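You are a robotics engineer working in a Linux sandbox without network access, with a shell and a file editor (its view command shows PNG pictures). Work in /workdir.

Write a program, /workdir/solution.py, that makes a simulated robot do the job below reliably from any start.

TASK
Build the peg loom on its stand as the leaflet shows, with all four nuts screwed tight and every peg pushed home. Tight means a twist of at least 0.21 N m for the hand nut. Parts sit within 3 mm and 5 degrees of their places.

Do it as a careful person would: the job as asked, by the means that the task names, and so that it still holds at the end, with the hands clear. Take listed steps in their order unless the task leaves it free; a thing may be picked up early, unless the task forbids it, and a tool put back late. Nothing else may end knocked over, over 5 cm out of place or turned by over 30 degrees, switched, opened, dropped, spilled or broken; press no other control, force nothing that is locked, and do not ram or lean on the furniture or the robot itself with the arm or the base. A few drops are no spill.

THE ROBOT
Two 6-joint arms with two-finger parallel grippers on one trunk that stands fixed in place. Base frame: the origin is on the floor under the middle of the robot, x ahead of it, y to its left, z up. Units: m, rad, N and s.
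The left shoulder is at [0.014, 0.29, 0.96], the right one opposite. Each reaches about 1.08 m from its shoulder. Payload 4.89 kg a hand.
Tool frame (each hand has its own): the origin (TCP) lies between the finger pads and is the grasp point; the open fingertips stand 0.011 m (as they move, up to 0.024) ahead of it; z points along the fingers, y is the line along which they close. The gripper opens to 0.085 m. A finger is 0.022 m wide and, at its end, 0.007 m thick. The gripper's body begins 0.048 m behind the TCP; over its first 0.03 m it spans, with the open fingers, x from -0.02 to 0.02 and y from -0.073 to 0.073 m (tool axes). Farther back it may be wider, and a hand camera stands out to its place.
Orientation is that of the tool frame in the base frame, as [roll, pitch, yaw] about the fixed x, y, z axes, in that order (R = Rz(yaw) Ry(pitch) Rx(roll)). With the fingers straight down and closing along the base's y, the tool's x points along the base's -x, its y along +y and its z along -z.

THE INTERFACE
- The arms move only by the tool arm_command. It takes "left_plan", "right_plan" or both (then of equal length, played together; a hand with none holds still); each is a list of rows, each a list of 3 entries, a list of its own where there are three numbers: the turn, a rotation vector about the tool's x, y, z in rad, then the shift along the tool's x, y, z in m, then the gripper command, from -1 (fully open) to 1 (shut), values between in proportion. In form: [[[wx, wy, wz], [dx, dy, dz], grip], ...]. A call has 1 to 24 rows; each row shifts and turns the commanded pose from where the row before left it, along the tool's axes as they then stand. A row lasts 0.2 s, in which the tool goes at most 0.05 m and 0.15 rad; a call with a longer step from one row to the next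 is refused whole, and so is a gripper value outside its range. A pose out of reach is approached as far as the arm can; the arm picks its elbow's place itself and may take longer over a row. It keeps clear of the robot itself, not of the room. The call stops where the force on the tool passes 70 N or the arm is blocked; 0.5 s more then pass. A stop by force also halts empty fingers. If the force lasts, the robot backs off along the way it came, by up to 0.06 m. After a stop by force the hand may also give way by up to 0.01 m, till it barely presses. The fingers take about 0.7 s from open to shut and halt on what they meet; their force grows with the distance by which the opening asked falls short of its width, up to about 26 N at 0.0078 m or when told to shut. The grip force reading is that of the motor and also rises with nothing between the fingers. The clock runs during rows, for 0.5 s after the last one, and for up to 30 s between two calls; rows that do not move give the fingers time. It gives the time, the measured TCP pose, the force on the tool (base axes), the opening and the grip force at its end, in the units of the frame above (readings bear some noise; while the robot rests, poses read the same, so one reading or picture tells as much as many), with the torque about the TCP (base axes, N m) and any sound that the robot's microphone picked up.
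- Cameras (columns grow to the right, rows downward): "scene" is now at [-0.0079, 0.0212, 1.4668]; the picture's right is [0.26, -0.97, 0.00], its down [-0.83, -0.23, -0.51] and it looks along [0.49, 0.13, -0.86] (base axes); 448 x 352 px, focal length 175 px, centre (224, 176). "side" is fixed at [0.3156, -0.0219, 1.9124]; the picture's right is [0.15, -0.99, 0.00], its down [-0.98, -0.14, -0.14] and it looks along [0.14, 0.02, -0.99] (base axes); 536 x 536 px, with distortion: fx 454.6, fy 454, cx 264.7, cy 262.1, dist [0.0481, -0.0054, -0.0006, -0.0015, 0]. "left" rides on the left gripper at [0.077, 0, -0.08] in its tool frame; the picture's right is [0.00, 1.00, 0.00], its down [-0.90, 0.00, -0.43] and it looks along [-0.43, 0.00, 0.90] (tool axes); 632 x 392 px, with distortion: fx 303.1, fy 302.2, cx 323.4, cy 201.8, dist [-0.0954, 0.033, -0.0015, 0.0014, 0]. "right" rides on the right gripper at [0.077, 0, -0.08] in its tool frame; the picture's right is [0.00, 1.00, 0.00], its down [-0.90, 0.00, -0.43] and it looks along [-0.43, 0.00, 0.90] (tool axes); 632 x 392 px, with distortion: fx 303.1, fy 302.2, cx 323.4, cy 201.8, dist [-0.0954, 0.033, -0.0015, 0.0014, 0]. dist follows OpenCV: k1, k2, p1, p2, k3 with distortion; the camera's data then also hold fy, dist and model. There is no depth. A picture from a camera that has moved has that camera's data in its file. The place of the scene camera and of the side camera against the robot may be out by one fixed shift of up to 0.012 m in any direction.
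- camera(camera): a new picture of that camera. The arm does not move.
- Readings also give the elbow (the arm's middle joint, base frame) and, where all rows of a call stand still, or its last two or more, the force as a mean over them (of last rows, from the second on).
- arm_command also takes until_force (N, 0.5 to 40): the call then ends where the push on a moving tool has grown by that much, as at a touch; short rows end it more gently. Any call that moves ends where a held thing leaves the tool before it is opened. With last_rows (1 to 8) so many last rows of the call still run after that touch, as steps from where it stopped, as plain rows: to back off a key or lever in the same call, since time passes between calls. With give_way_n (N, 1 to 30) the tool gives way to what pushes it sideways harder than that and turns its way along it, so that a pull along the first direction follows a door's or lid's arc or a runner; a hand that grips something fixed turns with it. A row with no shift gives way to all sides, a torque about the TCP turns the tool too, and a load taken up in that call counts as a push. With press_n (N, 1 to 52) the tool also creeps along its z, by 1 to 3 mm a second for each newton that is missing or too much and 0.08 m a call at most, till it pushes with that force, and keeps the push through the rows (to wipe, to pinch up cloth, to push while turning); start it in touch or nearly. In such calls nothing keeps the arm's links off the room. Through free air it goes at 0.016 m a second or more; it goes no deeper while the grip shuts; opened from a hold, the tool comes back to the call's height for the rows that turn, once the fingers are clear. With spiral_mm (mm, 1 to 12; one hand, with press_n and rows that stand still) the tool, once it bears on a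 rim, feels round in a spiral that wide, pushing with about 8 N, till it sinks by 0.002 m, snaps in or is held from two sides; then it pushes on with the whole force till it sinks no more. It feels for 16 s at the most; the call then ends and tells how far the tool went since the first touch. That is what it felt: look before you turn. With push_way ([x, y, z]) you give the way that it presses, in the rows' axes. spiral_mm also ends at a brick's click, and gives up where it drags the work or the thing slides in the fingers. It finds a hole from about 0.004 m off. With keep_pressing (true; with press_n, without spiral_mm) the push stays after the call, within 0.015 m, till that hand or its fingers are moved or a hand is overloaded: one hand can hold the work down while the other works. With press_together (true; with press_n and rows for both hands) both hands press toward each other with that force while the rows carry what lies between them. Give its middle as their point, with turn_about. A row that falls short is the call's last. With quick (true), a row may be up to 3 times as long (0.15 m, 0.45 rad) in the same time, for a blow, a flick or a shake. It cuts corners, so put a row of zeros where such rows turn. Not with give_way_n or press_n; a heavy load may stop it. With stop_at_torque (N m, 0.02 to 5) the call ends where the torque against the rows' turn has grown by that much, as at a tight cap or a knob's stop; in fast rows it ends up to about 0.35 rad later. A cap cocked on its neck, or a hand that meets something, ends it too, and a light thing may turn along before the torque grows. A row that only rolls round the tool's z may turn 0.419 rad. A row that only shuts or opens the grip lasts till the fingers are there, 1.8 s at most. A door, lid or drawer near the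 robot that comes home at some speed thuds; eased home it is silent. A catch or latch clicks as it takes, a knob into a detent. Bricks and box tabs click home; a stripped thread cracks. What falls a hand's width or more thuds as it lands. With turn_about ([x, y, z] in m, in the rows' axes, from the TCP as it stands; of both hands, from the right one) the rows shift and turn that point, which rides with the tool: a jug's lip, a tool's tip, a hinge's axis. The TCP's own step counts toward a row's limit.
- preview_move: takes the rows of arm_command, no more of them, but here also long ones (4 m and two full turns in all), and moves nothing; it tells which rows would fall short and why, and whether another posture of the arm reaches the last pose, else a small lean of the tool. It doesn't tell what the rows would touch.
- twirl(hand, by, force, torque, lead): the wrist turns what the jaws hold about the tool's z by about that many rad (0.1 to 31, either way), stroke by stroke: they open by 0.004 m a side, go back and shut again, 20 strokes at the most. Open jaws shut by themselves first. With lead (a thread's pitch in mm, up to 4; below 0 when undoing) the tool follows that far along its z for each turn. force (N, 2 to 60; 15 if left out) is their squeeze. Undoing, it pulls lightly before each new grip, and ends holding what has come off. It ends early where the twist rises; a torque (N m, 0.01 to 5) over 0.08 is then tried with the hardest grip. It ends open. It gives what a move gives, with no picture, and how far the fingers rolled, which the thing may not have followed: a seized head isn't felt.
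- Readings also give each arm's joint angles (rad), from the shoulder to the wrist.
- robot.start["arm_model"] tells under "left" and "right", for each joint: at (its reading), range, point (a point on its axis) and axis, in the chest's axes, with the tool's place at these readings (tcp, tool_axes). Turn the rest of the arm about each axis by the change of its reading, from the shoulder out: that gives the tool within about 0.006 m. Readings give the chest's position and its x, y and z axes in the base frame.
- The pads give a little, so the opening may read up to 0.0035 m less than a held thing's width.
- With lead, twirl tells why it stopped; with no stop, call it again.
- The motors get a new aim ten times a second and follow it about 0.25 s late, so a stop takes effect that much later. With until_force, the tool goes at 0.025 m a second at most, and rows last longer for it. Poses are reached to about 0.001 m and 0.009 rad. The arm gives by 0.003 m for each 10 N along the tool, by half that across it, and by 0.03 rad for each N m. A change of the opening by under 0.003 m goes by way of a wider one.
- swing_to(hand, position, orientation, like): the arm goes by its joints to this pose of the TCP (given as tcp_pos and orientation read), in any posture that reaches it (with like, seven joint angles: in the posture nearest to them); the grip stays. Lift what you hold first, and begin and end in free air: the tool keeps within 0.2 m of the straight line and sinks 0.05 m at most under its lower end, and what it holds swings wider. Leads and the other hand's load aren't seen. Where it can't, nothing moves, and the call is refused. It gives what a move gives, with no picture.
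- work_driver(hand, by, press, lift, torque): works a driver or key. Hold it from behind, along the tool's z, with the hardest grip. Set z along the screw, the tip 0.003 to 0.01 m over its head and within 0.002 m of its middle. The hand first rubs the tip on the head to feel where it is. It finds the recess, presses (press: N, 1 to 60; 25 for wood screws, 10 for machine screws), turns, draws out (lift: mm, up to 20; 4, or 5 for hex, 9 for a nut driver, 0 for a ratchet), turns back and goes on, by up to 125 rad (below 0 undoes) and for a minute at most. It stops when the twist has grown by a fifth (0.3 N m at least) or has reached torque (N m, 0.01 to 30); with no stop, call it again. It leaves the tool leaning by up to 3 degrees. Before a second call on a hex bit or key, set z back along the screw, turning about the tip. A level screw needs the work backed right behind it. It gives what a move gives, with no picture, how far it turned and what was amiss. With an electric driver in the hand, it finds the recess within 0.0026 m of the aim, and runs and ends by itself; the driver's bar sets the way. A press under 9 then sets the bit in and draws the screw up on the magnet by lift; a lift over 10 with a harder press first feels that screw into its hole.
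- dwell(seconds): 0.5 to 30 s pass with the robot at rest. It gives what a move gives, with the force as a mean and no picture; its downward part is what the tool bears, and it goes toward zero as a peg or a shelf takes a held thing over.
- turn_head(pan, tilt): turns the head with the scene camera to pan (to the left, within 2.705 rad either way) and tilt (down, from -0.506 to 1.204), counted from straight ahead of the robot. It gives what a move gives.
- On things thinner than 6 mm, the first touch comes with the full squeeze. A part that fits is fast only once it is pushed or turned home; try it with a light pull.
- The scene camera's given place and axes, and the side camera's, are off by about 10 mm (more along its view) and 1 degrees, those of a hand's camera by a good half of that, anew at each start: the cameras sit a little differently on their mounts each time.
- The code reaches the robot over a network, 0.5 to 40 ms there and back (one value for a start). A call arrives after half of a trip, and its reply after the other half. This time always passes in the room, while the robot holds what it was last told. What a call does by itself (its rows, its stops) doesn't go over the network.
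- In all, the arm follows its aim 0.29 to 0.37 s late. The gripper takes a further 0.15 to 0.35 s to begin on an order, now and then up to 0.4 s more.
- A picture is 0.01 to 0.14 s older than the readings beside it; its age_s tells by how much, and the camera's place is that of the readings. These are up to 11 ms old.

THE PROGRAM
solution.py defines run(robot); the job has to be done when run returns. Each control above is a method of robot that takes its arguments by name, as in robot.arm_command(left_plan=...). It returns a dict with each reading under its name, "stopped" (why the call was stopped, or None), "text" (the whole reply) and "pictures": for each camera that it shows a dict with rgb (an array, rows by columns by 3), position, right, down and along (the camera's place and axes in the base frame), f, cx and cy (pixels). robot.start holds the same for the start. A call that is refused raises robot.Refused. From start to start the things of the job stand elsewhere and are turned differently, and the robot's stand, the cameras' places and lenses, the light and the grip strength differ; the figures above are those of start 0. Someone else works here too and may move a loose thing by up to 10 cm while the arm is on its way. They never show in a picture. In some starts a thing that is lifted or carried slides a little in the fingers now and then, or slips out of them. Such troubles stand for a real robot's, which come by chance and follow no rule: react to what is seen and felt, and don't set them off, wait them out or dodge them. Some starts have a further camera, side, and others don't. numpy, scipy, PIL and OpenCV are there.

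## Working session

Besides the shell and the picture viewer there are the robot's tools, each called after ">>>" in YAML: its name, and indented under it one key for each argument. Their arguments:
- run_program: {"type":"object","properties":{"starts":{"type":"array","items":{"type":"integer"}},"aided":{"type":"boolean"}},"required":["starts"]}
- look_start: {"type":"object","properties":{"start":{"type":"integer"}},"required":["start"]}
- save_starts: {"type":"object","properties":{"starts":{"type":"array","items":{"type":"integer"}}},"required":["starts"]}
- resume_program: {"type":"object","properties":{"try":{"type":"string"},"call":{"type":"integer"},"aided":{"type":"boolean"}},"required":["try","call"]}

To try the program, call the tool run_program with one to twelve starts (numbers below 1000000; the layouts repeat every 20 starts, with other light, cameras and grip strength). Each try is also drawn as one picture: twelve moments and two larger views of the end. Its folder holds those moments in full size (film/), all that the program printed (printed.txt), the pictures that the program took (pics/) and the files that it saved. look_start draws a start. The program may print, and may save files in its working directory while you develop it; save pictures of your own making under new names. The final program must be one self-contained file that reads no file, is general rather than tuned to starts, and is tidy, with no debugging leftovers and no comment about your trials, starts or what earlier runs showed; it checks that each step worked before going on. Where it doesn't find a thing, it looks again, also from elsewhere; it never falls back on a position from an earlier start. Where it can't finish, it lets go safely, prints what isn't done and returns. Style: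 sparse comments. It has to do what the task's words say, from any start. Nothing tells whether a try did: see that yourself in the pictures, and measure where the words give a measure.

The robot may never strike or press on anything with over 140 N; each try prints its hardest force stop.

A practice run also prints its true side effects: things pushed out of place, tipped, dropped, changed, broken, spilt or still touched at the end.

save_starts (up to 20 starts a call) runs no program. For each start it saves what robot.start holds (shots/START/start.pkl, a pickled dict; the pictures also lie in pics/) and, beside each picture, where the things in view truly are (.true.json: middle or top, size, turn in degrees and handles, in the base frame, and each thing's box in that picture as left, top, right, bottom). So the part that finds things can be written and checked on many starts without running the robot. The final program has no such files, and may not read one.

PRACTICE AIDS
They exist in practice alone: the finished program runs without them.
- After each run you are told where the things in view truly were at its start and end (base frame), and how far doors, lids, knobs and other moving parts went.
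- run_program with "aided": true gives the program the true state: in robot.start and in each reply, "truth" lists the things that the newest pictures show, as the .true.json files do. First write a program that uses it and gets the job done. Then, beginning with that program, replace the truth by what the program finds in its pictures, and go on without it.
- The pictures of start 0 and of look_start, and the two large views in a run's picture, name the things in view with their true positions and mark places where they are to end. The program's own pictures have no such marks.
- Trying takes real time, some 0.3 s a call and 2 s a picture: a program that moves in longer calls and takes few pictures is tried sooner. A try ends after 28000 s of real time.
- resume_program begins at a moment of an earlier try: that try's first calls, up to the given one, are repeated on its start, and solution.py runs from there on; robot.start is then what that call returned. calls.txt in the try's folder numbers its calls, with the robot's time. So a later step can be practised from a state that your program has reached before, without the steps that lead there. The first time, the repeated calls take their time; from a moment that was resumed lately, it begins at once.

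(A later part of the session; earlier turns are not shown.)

```bash
cd /workdir; ls; wc -l src/*; ls runs | tail -12
```

```text
__pycache__
base.py
cal0.py
collect.py
dev.py
devtail.py
e2_applied.py
e7.py
e8.py
e9.py
ed.py
full.py
kin.py
lg.py
lint.py
m0.pkl
meas.py
mk.py
mon.txt
mont.py
o0.txt
o1.txt
o2.txt
o3.txt
off.py
pics
runs
scen.sh
shots
showdata.py
showlog.py
solution.py
src
src_bak2
src_bak3
start0
t1.py
t10.py
t11.py
t12.py
t13.py
t14.py
t15.py
t16.py
t17.py
t18.py
t19.py
t2.py
t20.py
t21.py
t22.py
t23.py
t24.py
t25.py
t26.py
t27.py
t28.py
t29.py
t3.py
t30.py
t31.py
t32.py
t33.py
t4.py
t5.py
t6.py
t7.py
t8.py
t9.py
v
x1.py
x2.py
x3.py
x4.py
x5.py
   75 src/a_geom.py
  186 src/aa_shapes.py
  113 src/b_view.py
  290 src/bb_fit.py
  180 src/c_arm.py
  238 src/d_bench.py
  763 src/e_build.py
 1845 total
036_start33
036_start46
036_start49
037_start60
037_start61
037_start64
037_start65
037_start69
037_start71
037_start73
037_start74
037_start78
```

```bash
cd /workdir; cat src/e_build.py
```

```text
class Builder:
    def __init__(self, robot):
        self.arms = [Arm(robot, side) for side in ('left', 'right')]
        self.faults, self.random = (Trouble, robot.Refused, ValueError, np.linalg.LinAlgError, cv2.error), np.random.default_rng(0)
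        self.arm, self.bench, self.place, self.free = None, None, None, None
        self.failures, self.tight = 0, 0

    # Moving

    def use(self, arm):
        if self.arm not in (None, arm):
            self.travel(self.arm.park)
        self.arm = arm

    def route(self, goal):
        """Poses through free air to a goal, as low as the things on the table allow, or None."""
        arm, q = self.arm, self.arm.solve(goal)
        if q is None:
            return None
        cloud = np.r_[self.bench.cloud(arm.load), self.bench.clutter] if self.bench else np.zeros((0, 3))
        hand = hand_boxes(max(arm.width, 0.0425 * (1 - arm.order)))
        bodies = [(np.eye(4), hand)] + ([(arm.hold, np.array([span(arm.load.shape.half)]))] if arm.load else [])
        table = self.bench.table if self.bench else 0

        def room(T):
            return np.min([np.r_[gaps(T @ at, boxes, cloud), lowest(T @ at, boxes) - table] for at, boxes in bodies], axis=0)

        tree, ends = cKDTree(cloud), np.minimum(room(arm.T), room(goal))
        elbowroom = np.clip(min(arm_room(arm, T, tree, table) for T in (arm.T, goal)), -0.05, 0) - 0.003
        for margin, z in itertools.product((0.02, 0.007), [0, *np.arange(max(arm.p[2], goal[2, 3]), HIGH + 0.08, 0.02)]):
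            up, over = (shifted(T, max(z - T[2, 3], 0) * Z) for T in (arm.T, goal))
            path = arm.line(arm.T, up) + arm.line(up, over, arm.twist_to(q)) + arm.line(over, goal)
            need = np.minimum(ends, margin) - 0.003
            if all((room(T) >= need).all() for T in path) and all(arm_room(arm, T, tree, table) > elbowroom for T in path[::3]):
                return path
        return None

    def travel(self, goal):
        path = self.route(goal)
        if path is None:
            raise Trouble(f'no free way for the {self.arm.side} arm')
        self.arm.follow(path)

    def ranked(self, arm, options, opening, part, hover):
        """Yields the hand poses that are free and within reach, the best first. Options are (penalty, pose)."""
        cloud, hand, rated = self.bench.cloud(part), hand_boxes(opening), []
        tree, all_round = cKDTree(cloud), cKDTree(np.r_[cloud, self.bench.clutter])
        for penalty, T in options:
            close = cloud[tree.query(T[:3, 3], 200)[1]]
            if T[2, 2] < -0.45 and lowest(T, hand) > self.bench.table + 0.001 and gaps(T, hand, close).min() > 0.001:
                near = cloud[norm(cloud - T[:3, 3], axis=1) < 0.33]
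                room = min(gaps(U, hand, near).min(initial=1) for U in (T, backed(T, 0.02), backed(T, 0.05)))
                if room > 0.001:
                    wrist, penalty = arm.guess(T)[5], penalty + self.failures * self.random.random()
                    rated.append((penalty + 600 * max(0.008 - room, 0) + 0.3 * abs(wrist - arm.q[5]) + 3 * (abs(wrist) > 2.8), T))
        for _, T in sorted(rated, key=lambda item: item[0]):
            if arm_room(arm, T, all_round, self.bench.table) > 0 and arm.reaches(backed(T, hover), T):
                yield T

    # Looking

    def overview(self, reach=0.0):
        views = []
        for arm, y in ((self.arms[1], -0.15), (self.arms[0], 0.1), (self.arms[0], 0.42)):
            self.use(arm)
            arm.set_opening(0.085)
            for x, pitch in ((0.48, 0.4), (0.62, -0.1)):
                self.travel(pose([x - reach, y * (1 + 4 * reach), HIGH], tool(0, pitch)))
                views.append(arm.look())
        return views

    def survey(self, target, count, vantages=VANTAGES):
        """Pictures of a place from several sides."""
        arm, views = self.arm, []
        arm.set_opening(0.085)
        ahead, hand = heading(self.bench.stand.p - arm.points[0]) / 2, hand_boxes(0.085)
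        cloud = np.r_[self.bench.cloud(), self.bench.clutter]
        tree = cKDTree(cloud)
        for yaw, pitch, aside, distance in vantages:
            R = tool(ahead + yaw, pitch)
            T = pose(target + R @ (aside * Y - CAMERA - distance * GAZE), R)
            path = gaps(T, hand, cloud).min() > 0.03 and arm_room(arm, T, tree, self.bench.table) > 0 and arm.reaches(T) and self.route(T)
            if path:
                arm.follow(path)
                views.append(arm.look())
            if len(views) == count:
                break
        return views

    def prepare(self):
        """Finds the things on the table and calibrates both hand cameras on them."""
        for arm in self.arms:
            arm.step(shifted(arm.T, (HIGH - arm.p[2]) * Z), 0.04)
        for arm in self.arms:
            self.use(arm)
        for reach in (0, 0.08, -0.05):
            try:
                self.bench = None
                views = self.overview(reach)
                self.bench = bench = Bench(views)
                for arm in self.arms:
                    self.use(arm)
                    side = [t.p for t in bench.others(bench.stand) if t.shape is not LEAFLET and (t.p - bench.stand.p) @ (-bench.stand.p[1], bench.stand.p[0], 0) * arm.points[0, 1] > 0]
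                    aim = bench.stand.p + np.clip(np.mean(side or [bench.stand.p], axis=0) - bench.stand.p, -0.18, 0.18)
                    views += self.survey(aim * (0.92, 1, 1), 7)
                    if bench.calibrate(arm, [view for view in views if view.arm is arm]) > 0.6:
                        raise Trouble(f'the pictures of the {arm.side} camera do not agree')
                break
            except self.faults as trouble:
                print('looking again:', trouble)
        else:
            raise Trouble('the workplace could not be made out')
        bench.find_leaflets(views)
        bench.chart(views)
        bench.update(views, bench.stand.p, 0.5)
        bench.chart(views)
        lines = sorted((0.082, -0.082), key=lambda x: -norm(apply(bench.stand.T, x * X)[:2]))
        if lines[0] < 0:
            bench.place_stand(spun(bench.stand.T, np.pi))

    def look_at(self, place, count, vantages=VANTAGES):
        self.use(min(self.arms, key=lambda arm: abs(arm.distance(place) - 0.5) + 0.15 * (arm is not self.arm)))
        return self.survey(np.array([*place[:2], self.bench.table]), count, vantages)

    def spot_astray(self, shape, views, place):
        """Looks for a part that lies on or against something, then again from close by; gives it and how sure that is."""
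        views = views + self.look_at(place, 2, VANTAGES[3:])
        part, sure = self.bench.find_astray(shape, views, place)
        self.note('astray?', None, [sure / 1000, *(part.p if part else ())])
        if part:
            views += self.look_at(part.p, 3, CLOSE_VANTAGES)
            self.bench.update(views[::-1], part.p, 0.06)
        return self.bench.find_astray(shape, views, part.p) if part and self.bench.missing(shape) > 0 else (None, 0)

    def search(self, shape):
        """Looks around the place of the last work, and farther out while no loose part of that shape is known."""
        bench, guesses = self.bench, [(None, 0.4)]
        sweep = [bench.stand.p + turn(a * Z) @ (0.24 * X) for a in (1.6, -1.6, 3.1, -0.7, 0.7, -2.4, 2.4)]
        for i, place in enumerate([self.place, bench.stand.p] + sweep):
            views = self.look_at(place, 3)
            if views:
                bench.update(views, place, 0.28)
            if views and bench.missing(shape) > 0:
                guesses.append(self.spot_astray(shape, views, place))
                self.note('astray', None, [guesses[-1][1] / 1000, *(guesses[-1][0].p if guesses[-1][0] else ())])
                if guesses[-1][1] > 0.7:
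                    break
            if bench.missing(shape) <= 0 or i > 0 and any(part.shape is shape for part in bench.loose):
                return
        part = max(guesses, key=lambda guess: guess[1])[0]
        if part:
            bench.loose.append(part)
        else:
            self.failures += 3

    # Handling

    def pinches(self, part, yaws, pitches, offsets, tips, width):
        """Hand poses whose fingertips reach down to that height around points along the part, with penalties."""
        pads, options = hand_boxes(width)[:2], []
        for yaw, pitch, offset in itertools.product(yaws, pitches, offsets):
            T = pose(part.p + offset, tool(yaw, pitch)) @ pose((0.011 * np.sin(pitch), 0, 0.003 - pads[0, 1, 2]))
            height = max(tips + offset[2], self.bench.table + 0.002)
            options.append((8 * abs(pitch) + 100 * norm(offset), shifted(T, (height - lowest(T, pads)) * Z)))
        return options

    def grasps(self, part, overturn):
        """The hand poses that pinch a part squarely, to carry or to overturn it, and the width that they meet."""
        shape, standing = part.shape, abs(part.axis[2]) > 0.7
        yaws = np.arange(24) * np.pi / 12 if standing else heading(part.axis) + np.array([0, np.pi])
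        if standing and shape is NUT:
            yaws = heading(part.T[:3, 0]) + (np.arange(12) + 0.5) * FACET
        width = 2 * (shape.half[np.abs(part.T[2, 1:3]).argmin() + 1] if shape.long else shape.half[0])
        offsets = (0, 0.02, -0.02, 0.04, -0.04) if shape.long else (0,) if standing else (0.009,) if shape is PEG else (0.003,)
        pitches = (0,) if standing else (0, 0.25, -0.25, 0.5, -0.5)
        depth = 0.0005 if shape is PEG and standing else 0.008 if shape is ROD or shape is NUT and not part.upright else 0.0045
        if overturn and not shape.long:
            pitches = (0.96, 0.8, -0.6, -0.8) + (0.5, -0.35) * (shape is NUT and not standing)
        elif overturn and part.inverted:
            offsets, pitches, depth = span(shape.half[0] - 0.02), (0.96,), 0.007
        elif overturn:
            depth = 0.0075 - shape.half[1]
        return self.pinches(part, yaws, pitches, np.outer(offsets, part.axis), part.p[2] - depth, width), width

    def overturns(self, part, grasp):
        """Places for a part that is not upright, turned towards upright as far as the hand can take it."""
        axis = swing(grasp[:3, 2], -Z) if part.inverted else swing(part.T[:3, 2], Z)
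        if part.shape.long:
            angle, short = (np.pi, 1.13) if part.inverted else (np.pi / 2, 0.8)
        else:
            angle, short = np.pi / 2, 0.4 * (part.shape is NUT and not part.inverted)
        return self.bench.spots(part, turn(angle * axis / norm(axis)) @ part.T[:3, :3], -short * axis / norm(axis))

    @staticmethod
    def alike(shape, target):
        return [(0, spun(target, angle)) for angle in ((0, np.pi) if shape.long else np.arange(24) * np.pi / 12)]

    @staticmethod
    def places(targets, hold):
        return [(penalty, T @ inverse(hold)) for penalty, T in targets]

    def by_reach(self, *places):
        return sorted(self.arms, key=lambda arm: sum(abs(arm.distance(p) - 0.52) for p in places) + 0.15 * (arm is not self.arm))

    def plan(self, part, targets):
        """An arm and a grasp with which the part can be brought to one of the targets or, without any, be overturned."""
        options, width = self.grasps(part, not targets)
        for slack, arm in itertools.product((0.014, 0.008), self.by_reach(part.p, *(T[:3, 3] for _, T in targets[:1]))):
            for grasp in itertools.islice(self.ranked(arm, options, width + slack, part, 0.08), 12 if targets else 30):
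                places = self.places(targets or self.overturns(part, grasp), inverse(grasp) @ part.T)
                if next(self.ranked(arm, places, width + 0.012, part, 0.06), None) is not None:
                    return arm, inverse(part.T) @ grasp, width, slack
        return None

    def inspect(self, part, grasp):
        """Fits a part from above the hand pose that grasps it."""
        arm = self.arm
        wide = part.shape.long and self.route(grasp @ pose((0.03, 0, -0.15)))
        if wide:
            arm.follow(wide)
        else:
            self.travel(backed(grasp, 0.08))
        view = arm.look()
        return best_fit(part, [view], self.bench.others(part), FLAT, 0.008), view

    def pinch(self, part, grasp, width, leeway):
        """Goes down to a grasp, unless it is held up by more than the leeway, and shuts the fingers."""
        arm, way = self.arm, grasp[:3, 2]
        above = backed(grasp, (part.cloud[:, 2].max() + 0.005 + leeway - lowest(grasp, hand_boxes(width)[:2])) / -way[2])
        arm.follow(self.route(above) or arm.line(arm.T, above))
        arm.settle(above, 0.001)
        self.free = arm.force
        left = arm.advance(grasp, way, 5)
        if left > leeway:
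            raise Trouble(f'the fingers met something beside the {part.shape.name}')
        arm.settle(backed(grasp, (left + 0.002) * bool(arm.stopped and left > 0.0015)), 0.0007, 3)
        arm.grip(0)
        arm.grip_width = arm.width

    def take(self, part, arm, grasp, width, slack):
        self.use(arm)
        arm.set_opening(width + slack)
        planned, self.place = part.T @ grasp, part.p
        fit, _ = self.inspect(part, planned)
        if not fit.good:
            raise Trouble(f'the {part.shape.name} is not where it was')
        if abs(part.axis[2]) > 0.7:
            facet = wrap(heading(fit.T[:3, 0]) - heading(part.T[:3, 0]), FACET) * (part.shape is NUT)
            grasp = spun(shifted(planned, fit.p - part.p), facet)
        elif fit.T[:3, 2] @ part.T[:3, 2] > 0:
            grasp = fit.T @ grasp
        else:
            part.T = fit.T
            raise Trouble(f'the {part.shape.name} lies the other way round')
        part.T = fit.T
        self.pinch(part, grasp, width, 0.0015)
        self.note('width', None, [arm.width])
        if not -0.0055 < arm.width - width < 0.003:
            raise Trouble(f'the {part.shape.name} was not caught squarely')
        # The pads centre the part and square it up, so only its pitch and its place along them are as seen.
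        seen, meant = inverse(arm.T) @ part.T, inverse(grasp) @ part.T
        pitch = rotvec(seen[:3, :3] @ meant[:3, :3].T)[1]
        arm.load, arm.hold = part, pose(seen[:3, 3] * (1, 0, 1), turn(pitch * Y) @ meant[:3, :3])

    def raise_gently(self, T):
        """Moves the held part to T; where it sticks or is heavier than any part, it goes back to where it was."""
        arm, start = self.arm, self.arm.T
        if not arm.step(T, 0.01, until_force=5) or self.free[2] - arm.force[2] > 2.5:
            name, arm.load = arm.load.shape.name, None
            arm.step(start, 0.01)
            raise Trouble(f'the {name} hangs on something')
        self.note('weight', None, (self.free - arm.force) / 1000)

    def lift(self):
        """Raises the held part straight up until it is clear of all that is next to it."""
        arm = self.arm
        cloud, body = self.bench.cloud(arm.load), arm.load.cloud
        near = cloud[cKDTree(body[:, :2]).query(cloud[:, :2])[0] < 0.012, 2]
< truncated lines 281-464 >
...es that the part is to meet."""
        bench = self.bench
        if shape is NUT:
            guide = Thing(STUD, pose([*target[:2, 3], bench.table]))
            fit = Fit(guide, [view], [self.arm.load], FLAT[:2], 0.003)
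        elif shape in (BAR, PEG):
            guide = bench.stand if shape is BAR else min((t for t in bench.built if t.shape is BAR), key=lambda t: norm(t.p - target[:3, 3]))
            fit = Fit(guide, [view], bench.others(guide, bench.stand), FLAT, 0.002)
        else:
            return target
        closer = fit.T @ inverse(guide.T) @ target
        self.note('guide', fit, np.r_[closer[:2, 3] - target[:2, 3], rotvec(closer[:3, :3] @ target[:3, :3].T)[2]])
        return closer if fit.quality > 0.45 and norm(closer[:3, 3] - target[:3, 3]) < (0.002 if shape is BAR else 0.005) else target

    def aim(self, seat):
        """Measures the loom and the held part from above; gives the hand pose that seats the part."""
        arm, bench, part = self.arm, self.bench, self.arm.load
        options = self.places(self.alike(part.shape, bench.stand.T @ seat), arm.hold)
        if part.shape is NUT:
            options = [(abs(arm.guess(T)[5] + 2.4), T) for _, T in options]
        goal = next(self.ranked(arm, options, arm.width + 0.012, part, 0.06), None)
        if goal is None:
            raise Trouble(f'the place of the {part.shape.name} is out of reach')
        seat = inverse(bench.stand.T) @ goal @ arm.hold
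        hover = shifted(goal, (ENTRY[part.shape] + 0.045) * Z)
        aside = shifted(hover, bench.stand.T[:3, :3] @ (seat[:3, 3] * (0, -1, 0)) if part.shape is RAIL else 0.03 * goal[:3, 0])
        self.travel(aside if part.shape.long and arm.solve(aside) is not None else hover)
        view = arm.look()
        self.check_hold(view)
        if not bench.measure_loom([view]):
            raise Trouble('the stand is not where it was')
        return self.guided(part.shape, bench.stand.T @ seat, view) @ inverse(arm.hold)

    def note(self, *args):
        pass

    def lower(self, goal):
        """Brings the held part down towards its seat until it bears on something; gives the seat's height."""
        arm, part = self.arm, self.arm.load
        self.travel(shifted(goal, (ENTRY[part.shape] + 0.012) * Z))
        arm.settle(shifted(goal, (ENTRY[part.shape] + 0.003) * Z), 0.00045)
        self.note('above', None, np.r_[(arm.p - goal[:3, 3])[:2], rotvec(arm.R @ goal[:3, :3].T)])
        self.free = arm.force
        arm.press(PUSH[part.shape])
        self.note('insert', None, np.r_[(arm.p - goal[:3, 3])[:2], part.p[2] - (goal @ arm.hold)[2, 3], (arm.force - self.free) / 1000])
        return (goal @ arm.hold)[2, 3]

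    def swivel(self, canted):
        """Where only one hole of a beam has found its stud, swings the other end about that stud until it drops too."""
        arm, part = self.arm, self.arm.load
        low = 1 if np.cross(Z, part.axis) @ arm.torque > 0 else -1
        for end, way in itertools.product((low, -low), (1, 1, 1, -1, -1, -1, -1, -1, -1, 1, 1, 1)):
            pivot, before = apply(arm.hold, end * STUD_SPAN[part.shape] * X) * (1, 1, 0), part.p[2]
            arm.roll(way * WRIST_STEP, press_n=6, turn_about=pivot.tolist())
            self.note('swivel %d %d' % (end, way), None, np.r_[part.p[2] - self.bench.table, (arm.force - self.free) / 1000, arm.torque / 10])
            if part.p[2] < before - 0.002:
                arm.press(PUSH[part.shape])
            if not canted():
                return

    def insert(self, seat):
        """Pushes the held part onto its studs or into its notches or hole; gives its seat, or None if it stays above."""
        arm, part = self.arm, self.arm.load
        goal = self.aim(seat)
        level, force, home = self.lower(goal), PUSH[part.shape], HOME[part.shape]
        if part.p[2] - level > home:
            self.check_hold(arm.look())
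        if part.p[2] - level > ENTRY[part.shape] - 0.003:
            arm.press(force, 4, spiral_mm=3)
            self.note('spiral', None, np.r_[(arm.p - goal[:3, 3])[:2], part.p[2] - level, (arm.force - self.free) / 1000, arm.torque / 10])
        canted = lambda: part.shape in STUD_SPAN and home + 0.004 < part.p[2] - level < ENTRY[part.shape] - 0.002
        if canted():
            self.swivel(canted)
        if part.p[2] - level > home or part.shape is PEG:
            arm.press(1.6 * force, 5)
            self.note('harder', None, np.r_[(arm.p - goal[:3, 3])[:2], part.p[2] - level, (arm.force - self.free) / 1000])
        done = part.p[2] - level < home
        arm.relax(self.free)
        if not done and part.shape in STUD_SPAN and part.p[2] - level < ENTRY[part.shape] - 0.002:
            # Pulled up by its middle, a beam that is canted on a stud would take the stand along.
            arm.load, part.astray, self.place = None, True, part.p
            raise Trouble(f'the {part.shape.name} is canted on a stud')
        return seat if done else None

    def start_nut(self, seat):
        """Gives the held nut its first turn on a stud; gives where it then sits, or None if it has not caught."""
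        arm, nut = self.arm, self.arm.load
        goal = self.aim(seat)
        level = self.lower(goal)
        start, caught = arm.q[5], max(level + HOME[NUT], nut.p[2] - 0.0005)
        arm.roll(self.wrist_range(nut)[1] - start, press_n=PUSH[NUT])
        self.note('first turn', None, np.r_[(arm.p - goal[:3, 3])[:2], nut.p[2] - level, (arm.q[5] - start) / 1000, (arm.force - self.free) / 1000])
        if nut.p[2] > caught:
            arm.roll(start - arm.q[5])
            return None
        arm.relax(self.free)
        return shifted(seat, (THREAD - PITCH * (arm.q[5] - start) / (2 * np.pi)) * Z)

    def wrist_range(self, nut):
        """The wrist angles between which the hand can turn about the vertical where it is."""
        arm = self.arm
        cloud, hand = self.bench.cloud(nut), hand_boxes(arm.width + 0.012)
        ends = [arm.q[5], arm.q[5]]
        for i, step in enumerate((-0.1, 0.1)):
            while abs(ends[i] + step) < 2.85 and gaps(spun(arm.T, arm.q[5] - ends[i] - step), hand, cloud).min() > 0.003:
                ends[i] += step
        return ends

    def regrip(self, goal, wrist):
        """Opens the fingers, turns them back by whole facets of the nut towards that wrist angle and shuts them again."""
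        arm = self.arm
        arm.relax(self.free)
        arm.grip(arm.grip_width + 0.012)
        arm.roll(-FACET * int((arm.q[5] - wrist) / FACET))
        arm.settle(pose(goal, turn(swing(arm.R[:, 2], -Z)) @ arm.R), 0.0007, 3)
        arm.grip(0)

    def snug(self, end):
        """Turns a nut on in small steps until it is tight or the twist has long stopped growing; gives the twist it bore."""
        arm, twists, borne = self.arm, [0.0] * 2, []
        while len(borne) < 26 and arm.q[5] < end and max(borne, default=0) < TWIST_AIM and max(borne[:-9], default=0) < 0.17:
            # Pressing on the nut keeps the stand from turning along.
            arm.roll(6 * WRIST_STEP, press_n=min(7 + self.failures, 10))
            twists.append(arm.torque[2])
            borne.append(np.mean(twists[-3:]))
        self.note('snug', None, np.r_[twists[2:]] / 10)
        return max(borne, default=0)

    def tighten(self, nut):
        """Runs a nut down its stud stroke by stroke and turns it tight."""
        way = self.plan(nut, self.alike(NUT, nut.T))
        if way is None:
            raise Trouble('the nut is out of reach')
        self.take(nut, *way)
        arm, (low, high) = self.arm, self.wrist_range(nut)
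        arm.load, seated = None, arm.p - (nut.seat[2, 3] - NUT_SEAT) * Z
        left, twist = 2 * np.pi * (nut.seat[2, 3] - NUT_SEAT) / PITCH - 0.8, 0.0
        for _ in range(20):
            if high - arm.q[5] < (0.3 if left > 0.1 else 1.4):
                self.regrip(seated + (nut.seat[2, 3] - NUT_SEAT) * Z, low)
            start = arm.q[5]
            if left > 0.1:
                free = arm.roll(min(left, high - start), lead=PITCH, stop_at_torque=0.15)
                left = (left - (arm.q[5] - start)) * free
            else:
                twist, left = self.snug(high), 3.0
            nut.seat = shifted(nut.seat, -min(PITCH * (arm.q[5] - start) / (2 * np.pi), nut.seat[2, 3] - NUT_SEAT) * Z)
            self.note('stroke %d' % bool(arm.stopped), None, np.r_[arm.p - seated, nut.seat[2, 3] - NUT_SEAT, arm.width, np.r_[arm.q[5] - start, arm.torque[2]] / 1000])
            if twist > 0.15 or norm((arm.p - seated)[:2]) > 0.005:
                break
        arm.relax(self.free)
        self.release()
        if twist < TWIST_LEAST:
            raise Trouble('the nut does not get tight')
        nut.seat = pose([*nut.seat[:2, 3], NUT_SEAT])
        self.confirm(nut, nut.seat)
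        self.tight += 1
        return True

    def confirm(self, part, seat):
        """Looks whether the part just let go of sits in its place."""
        bench = self.bench
        level = turn(swing(part.axis, part.axis * (1, 1, 0)) if part.shape is ROD else swing(part.T[:3, 2] * np.sign(part.T[2, 2]), Z))
        part.T = pose([*part.p[:2], bench.table + seat[2, 3]], level @ part.T[:3, :3])
        fit, view = self.inspect(part, backed(self.arm.T, -0.045))
        bench.measure_loom([view], 0.008)
        part.T = fit.T
        self.note('seated', fit, fit.p - (bench.stand.T @ seat)[:3, 3])
        if not fit.good or not bench.fills(part, seat):
            raise Trouble(f'the {part.shape.name} is not in its place')

    def fetch(self, shape, target):
        """Takes a part that can go straight to the target, or else gets one ready and gives None."""
        parts = sorted((t for t in self.bench.loose if t.shape is shape), key=lambda t: (not t.upright, norm(t.p - target[:3, 3])))
        if not parts:
            raise Trouble(f'no loose {shape.name} is in sight')
        targets = {True: self.alike(shape, target), False: []}
        for part in parts:
            if shape is BAR and not (part.upright or part.inverted):
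                self.tell_top(part)
            way = self.plan(part, targets[part.upright])
            if way and part.upright:
                self.take(part, *way)
                return part
            if way:
                self.overturn(part, way)
                return None
        if not any(self.relay(part, targets[part.upright]) for part in parts):
            self.rescue(parts[0])
        return None

    def install(self, shape, seat):
        """Brings a part to its seat; False if something else had to be seen to first."""
        bench = self.bench
        for part in bench.loose:
            if part.shape is shape and bench.fills(part, seat):
                bench.count_built(part, pose([*seat[:2, 3], max(part.p[2] - bench.table, seat[2, 3]) if shape is NUT else seat[2, 3]], seat[:3, :3]))
                return True
            if bench.in_the_way(part):
                self.rescue(part)
                return False
        if bench.trail:
            self.slide_back()
            return False
        part = self.fetch(shape, bench.stand.T @ seat)
        if part is None:
            return False
        for _ in range(2):
            self.lift()
            reached = self.start_nut(seat) if shape is NUT else self.insert(seat)
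            if reached is not None:
                break
        else:
            raise Trouble(f'the {shape.name} does not go in')
        self.place = part.p
        self.release()
        self.confirm(part, reached)
        bench.count_built(part, reached)
        return True

    def free_hand(self):
        arm = self.arm
        if arm.holding:
            self.lift()
            self.put_aside()
        else:
            if arm.load and arm.load in self.bench.loose:
                self.bench.loose.remove(arm.load)
                self.place = arm.p
            self.release()

    def persist(self, shape, action, *arguments):
        """Repeats an action until it has worked; after trouble the hand is freed and the table is looked over."""
        self.failures, troubled = 0, False
        for _ in range(24):
            try:
                if troubled:
                    self.free_hand()
                    self.search(shape)
                    troubled = False
                if action(*arguments):
                    return
            except self.faults as trouble:
                print('trying again:', trouble)
                self.failures, troubled = self.failures + 1, True
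            if self.failures > 10:
                break
        raise Trouble(f'gave up on a {shape.name}')

    def audit(self):
        """Looks over the whole loom; a rod or peg that has left its place becomes due again."""
        bench = self.bench
        doubtful = [part for part in bench.built if part.shape in (ROD, PEG)]
        for vantages in (VANTAGES, VANTAGES[3:]):
            views = self.look_at(bench.stand.p, 3, vantages)
            if not views or not bench.measure_loom(views):
                raise Trouble('the loom is not where it was')
            fits = [Fit(part, views, bench.others(part, bench.stand), UPRIGHT, 0.003) for part in doubtful]
            self.note('audit', None, np.r_[[fit.quality for fit in fits]] / 10)
            doubtful = [part for part, fit in zip(doubtful, fits) if not fit.good or norm(fit.p - part.p) > 0.0028]
            if not doubtful:
                break
        bench.built, self.place = [part for part in bench.built if part not in doubtful], bench.stand.p
        return True

    def build(self):
        self.prepare()
        self.place = self.bench.stand.p
        for _ in range(3):
            for shape, seat in self.bench.due():
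                self.persist(shape, self.install, shape, seat)
                if shape is NUT:
                    self.persist(shape, self.tighten, self.bench.built[-1])
            self.persist(PEG, self.audit)
            if not self.bench.due():
                break

    def withdraw(self):
        """Puts down what the hand may still hold and takes it away from the work."""
        steps = (self.free_hand, self.release) + (self.slide_back,) * bool(self.bench and self.bench.trail)
        for step in steps + (lambda: self.travel(self.arm.park),):
            try:
                step()
            except self.faults as trouble:
                print('while withdrawing:', trouble)

    def work(self):
        try:
            self.build()
        except self.faults as trouble:
            print('stopped:', trouble)
        self.withdraw()
        due = [shape for shape, _ in (self.bench.due() if self.bench else STEPS)]
        undone = [f'{due.count(shape)} x {shape.name} not in place' for shape in KIT if shape in due]
        undone += [f'{KIT[NUT] - self.tight} x nut not tight'] * (self.tight < KIT[NUT])
        print('not done: ' + ', '.join(undone) if undone else 'the loom is built')


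def run(robot):
    Builder(robot).work()
```

```bash
cd /workdir; sed -n 272,470p src/e_build.py
```

```text
            arm.step(start, 0.01)
            raise Trouble(f'the {name} hangs on something')
        self.note('weight', None, (self.free - arm.force) / 1000)

    def lift(self):
        """Raises the held part straight up until it is clear of all that is next to it."""
        arm = self.arm
        cloud, body = self.bench.cloud(arm.load), arm.load.cloud
        near = cloud[cKDTree(body[:, :2]).query(cloud[:, :2])[0] < 0.012, 2]
        arm.step(shifted(arm.T, np.clip(near.max(initial=0) + 0.02 - body[:, 2].min(), 0.035, 0.08) * Z))
        self.note('lift', None, (self.free - arm.force) / 1000)

    def release(self):
        arm = self.arm
        arm.load = None
        arm.grip(arm.width + 0.012)
        arm.step(backed(arm.T, 0.045), 0.012)

    def set_down(self, targets):
        """Lowers the held part to one of the targets until it touches the table."""
        arm, part = self.arm, self.arm.load
        hand, places = hand_boxes(arm.width + 0.012), self.places(targets, arm.hold)
        lifts = [max(self.bench.table + 0.0015 - lowest(T, hand), 0) for _, T in places]
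        places = [(penalty + 300 * lift, shifted(T, lift * Z)) for (penalty, T), lift in zip(places, lifts)]
        goal = next(self.ranked(arm, places, arm.width + 0.012, part, 0.06), None)
        if goal is None:
            raise Trouble(f'no free place for the {part.shape.name}')
        self.travel(shifted(goal, 0.04 * Z))
        arm.settle(shifted(goal, (0.03 if part.astray else 0.012) * Z), 0.002)
        free = arm.force
        arm.advance(shifted(goal, -0.003 * Z), -Z, 3, 0.002)
        arm.relax(free)
        arm.hold = inverse(arm.T) @ shifted(part.T, (self.bench.table - part.cloud[:, 2].min()) * Z)
        part.T, self.place = arm.T @ arm.hold, part.p

    def put_aside(self):
        """Lays the held part on the open table, the way up that it is nearest to."""
        part = self.arm.load
        up = min((rest[2, :3] for rest in part.shape.rests), key=lambda side: -side @ part.T[2, :3])
        level = turn(swing(part.axis, part.axis * (1, 1, 0) if abs(part.axis[2]) < 0.7 else np.sign(part.axis[2]) * Z)) @ part.T[:3, :3]
        if part.shape is not ROD and up @ level[2] > 0.95:
            level = turn(swing(level @ up, Z)) @ level
        self.set_down(self.bench.spots(part, level))
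        self.release()

    def relay(self, part, targets):
        """Moves a part to a free place from which it can be taken further; False if there is no such way."""
        spots = self.bench.spots(part, part.T[:3, :3])
        for spot in spots[1::3] if spots and self.plan(part, spots) else []:
            way = self.plan(Thing(part.shape, spot[1]), targets) and self.plan(part, [spot])
            if way:
                self.take(part, *way)
                self.lift()
                self.set_down([spot])
                self.release()
                return True
        return False

    def unfold(self):
        """Lowers a beam that leans on its far end until it lies; meanwhile it pivots between the pads."""
        arm, part = self.arm, self.arm.load
        foot = part.cloud[part.cloud[:, 2] < part.cloud[:, 2].min() + 0.002].mean(0)
        fall, lean, spoke = swing(part.T[:3, 2], Z), swing(arm.R[:, 2], -Z), apply(arm.T, 0.015 * Z) - foot
        path = [pose(foot + 0.99 * turn(t * fall) @ spoke, turn(min(1.3 * t, 1) * lean) @ arm.R) for t in np.arange(1, 20) * 0.05]
        arm.load, self.place = None, foot + turn(fall) @ spoke / 2
        arm.follow([backed(T, 0.015) for T in path])

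    def overturn(self, part, way):
        """Turns a part towards upright and looks how it came to rest."""
        inverted = part.inverted
        self.take(part, *way)
        targets = self.overturns(part, self.arm.T)
        self.lift()
        self.set_down(targets)
        part.astray = True
        if inverted and part.shape.long:
            self.unfold()
        self.release()
        self.search(part.shape)

    def tell_top(self, part):
        """Looks at the faces of a beam that lies on its side, to tell which is its top."""
        yaw = heading(part.T[:3, 2]) - heading(self.bench.stand.p - self.by_reach(part.p)[0].points[0]) / 2
        views = self.look_at(part.p, 2, [(yaw + side, pitch, 0, 0.24) for pitch in (-0.4, -0.2) for side in (0, np.pi)])
        if views:
            fits = [Fit(Thing(part.shape, spun(part.T, a)), views, self.bench.others(part)) for a in (0, np.pi)]
            self.note('top', fits[0], [fits[0].score / 1000, fits[1].score / 1000, fits[1].marks / 1000])
            part.T = max(fits, key=lambda fit: fit.score).T

    def rough_grasps(self, part):
        """Yields arms, hand poses, widths and openings that get some hold on a part which lies awkwardly."""
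        own, frame = heading(part.axis), heading(self.bench.stand.T[:3, 0])
        yaws = [own, own + np.pi / 2, frame, frame + np.pi / 2, own + 0.35, own - 0.35, own + 0.8, own - 0.8]
        for yaw in yaws[:1 if part.shape.long else None]:
            width = np.ptp(part.cloud @ tool(yaw)[:, 1])
            if part.shape.long:
                offsets = np.outer(self.bench.threaded(part) or np.linspace(-1, 1, 11) * (part.shape.half[0] - 0.01), part.axis)
            else:
                offsets = np.outer(np.arange(-3, 4) * 0.0035, turn(yaw * Z) @ X)
            options = self.pinches(part, (yaw, yaw + np.pi), np.arange(-6, 8) * 0.13, offsets, part.p[2] - 0.004, width)
            for slack, arm in itertools.product((0.018, 0.008), self.by_reach(part.p)):
                for grasp in self.ranked(arm, options, width + slack, part, 0.08):
                    yield arm, grasp, width, width + slack

    def extract(self, part):
        """Gets hold of a part that lies awkwardly and takes it to the open table; False if the fingers can not get at it."""
        arm, grasp, width, opening = next(self.rough_grasps(part), (None,) * 4)
        if arm is None:
            return False
        self.use(arm)
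        arm.set_opening(opening)
        self.travel(backed(grasp, 0.08))
        self.pinch(part, grasp, width, 0.008)
        self.note('rough width', None, [arm.width, width])
        if not part.shape.half.min() < arm.width < width + 0.008:
            raise Trouble(f'the fingers missed the {part.shape.name}')
        hold = inverse(arm.T) @ part.T
        arm.load, arm.hold, arm.grip_width = part, pose(hold[:3, 3] * (1, 0, 1), hold[:3, :3]), 0.0
        self.raise_gently(backed(arm.T, 0.04 if part.shape.long else 0.08))
        self.lift()
        self.put_aside()
        return True

    def slide(self, ways):
        """Takes the loom by a bar and slides it over the table through the places of one of the ways; False if none will do."""
        bench, handles = self.bench, []
        for bar in (thing for thing in bench.built if thing.shape is BAR):
            options, width = self.grasps(bar, False)
            handles += [(bar, arm, T) for arm in self.by_reach(bar.p) for T in itertools.islice(self.ranked(arm, options, width + 0.014, bar, 0.08), 1)]
        tree = cKDTree(np.r_[bench.cloud(), bench.clutter])
        for way, (bar, arm, grasp) in itertools.product(ways, handles):
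            poses = [grasp] + [shifted(grasp, place - bench.stand.p) for place in way]
            if all(arm_room(arm, T, tree, bench.table) > 0 for T in poses) and arm.reaches(*poses, backed(poses[-1], 0.08)):
                break
        else:
            return False
        self.take(bar, arm, inverse(bar.T) @ grasp, width, 0.014)
        arm.load, offset = None, bench.stand.p - arm.p
        for place in way:
            back = bool(bench.trail) and place is bench.trail[-1]
            bench.trail += [] if back else [bench.stand.p]
            try:
                arrived = arm.step(pose(place - offset, arm.R), until_force=12)
            finally:
                bench.place_stand(shifted(bench.stand.T, (arm.p + offset - bench.stand.p) * (1, 1, 0)))
            self.note('slid', None, np.r_[bench.stand.p, (arm.force - self.free) / 1000])
            if not arrived:
                raise Trouble('the loom does not slide')
            del bench.trail[len(bench.trail) - back:]
        arm.relax(self.free)
        self.release()
        return True

    def uncover(self, part):
        """Slides the loom away from a part; False if there is no room for that."""
        bench = self.bench
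        trapped, start = bench.traps(part), bench.stand.p
        if norm(part.p - start) > 0.2 or not self.slide(bench.escapes(part)):
            return False
        self.place = part.p + trapped * (bench.trail[-1] - start)
        self.failures += 1
        return True

    def slide_back(self):
        if not self.slide([self.bench.trail[::-1]]):
            raise Trouble('the loom can not be slid back')
        self.bench.update(self.look_at(self.bench.stand.p, 2), self.bench.stand.p, 0.2)

    def rescue(self, part):
        """Brings a part that lies awkwardly into the open and looks how it came to rest."""
        self.place, part.astray, bench = part.p, True, self.bench
        means = (self.uncover, self.extract) if bench.traps(part) != (self.failures % 4 == 3) else (self.extract, self.uncover)
        used = next((step for step in means if step(part)), None)
        if used is None:
            raise Trouble(f'the fingers can not get at the {part.shape.name}')
        self.search(part.shape)
        for freed in bench.loose:
            freed.astray |= used == self.uncover and freed.shape is part.shape and norm(freed.p - self.place) < 0.03

    # Assembling

    def check_hold(self, view):
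        """Takes a slide of the part between the pads into account."""
        arm = self.arm
        freedoms = np.array([[*Z, 0, 0, 0], [*arm.R[:, 0], 0, 0, 0], [0, 0, 0, *arm.R[:, 1]]])[:3 if arm.load.shape in STUD_SPAN else 1]
        fits = [best_fit(Thing(arm.load.shape, shifted(arm.load.T, -drop * Z)), [view], [], freedoms, 0.003) for drop in (0, 0.004, 0.008)]
        fit = max(fits, key=lambda f: f.score + 0.05 * (f is fits[0]))
        self.note('hold', fit, np.r_[arm.R.T @ (fit.p - arm.load.p), rotvec(fit.T[:3, :3] @ arm.load.T[:3, :3].T) @ arm.R[:, 1]])
        if fit.good:
            arm.load.T, arm.hold = fit.T, inverse(arm.T) @ pose(fit.p, fit.T[:3, :3] if arm.load.shape.long else arm.load.T[:3, :3])

    def guided(self, shape, target, view):
        """Corrects a target by the very studs or holes that the part is to meet."""
        bench = self.bench
        if shape is NUT:
            guide = Thing(STUD, pose([*target[:2, 3], bench.table]))
            fit = Fit(guide, [view], [self.arm.load], FLAT[:2], 0.003)
        elif shape in (BAR, PEG):
            guide = bench.stand if shape is BAR else min((t for t in bench.built if t.shape is BAR), key=lambda t: norm(t.p - target[:3, 3]))
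```

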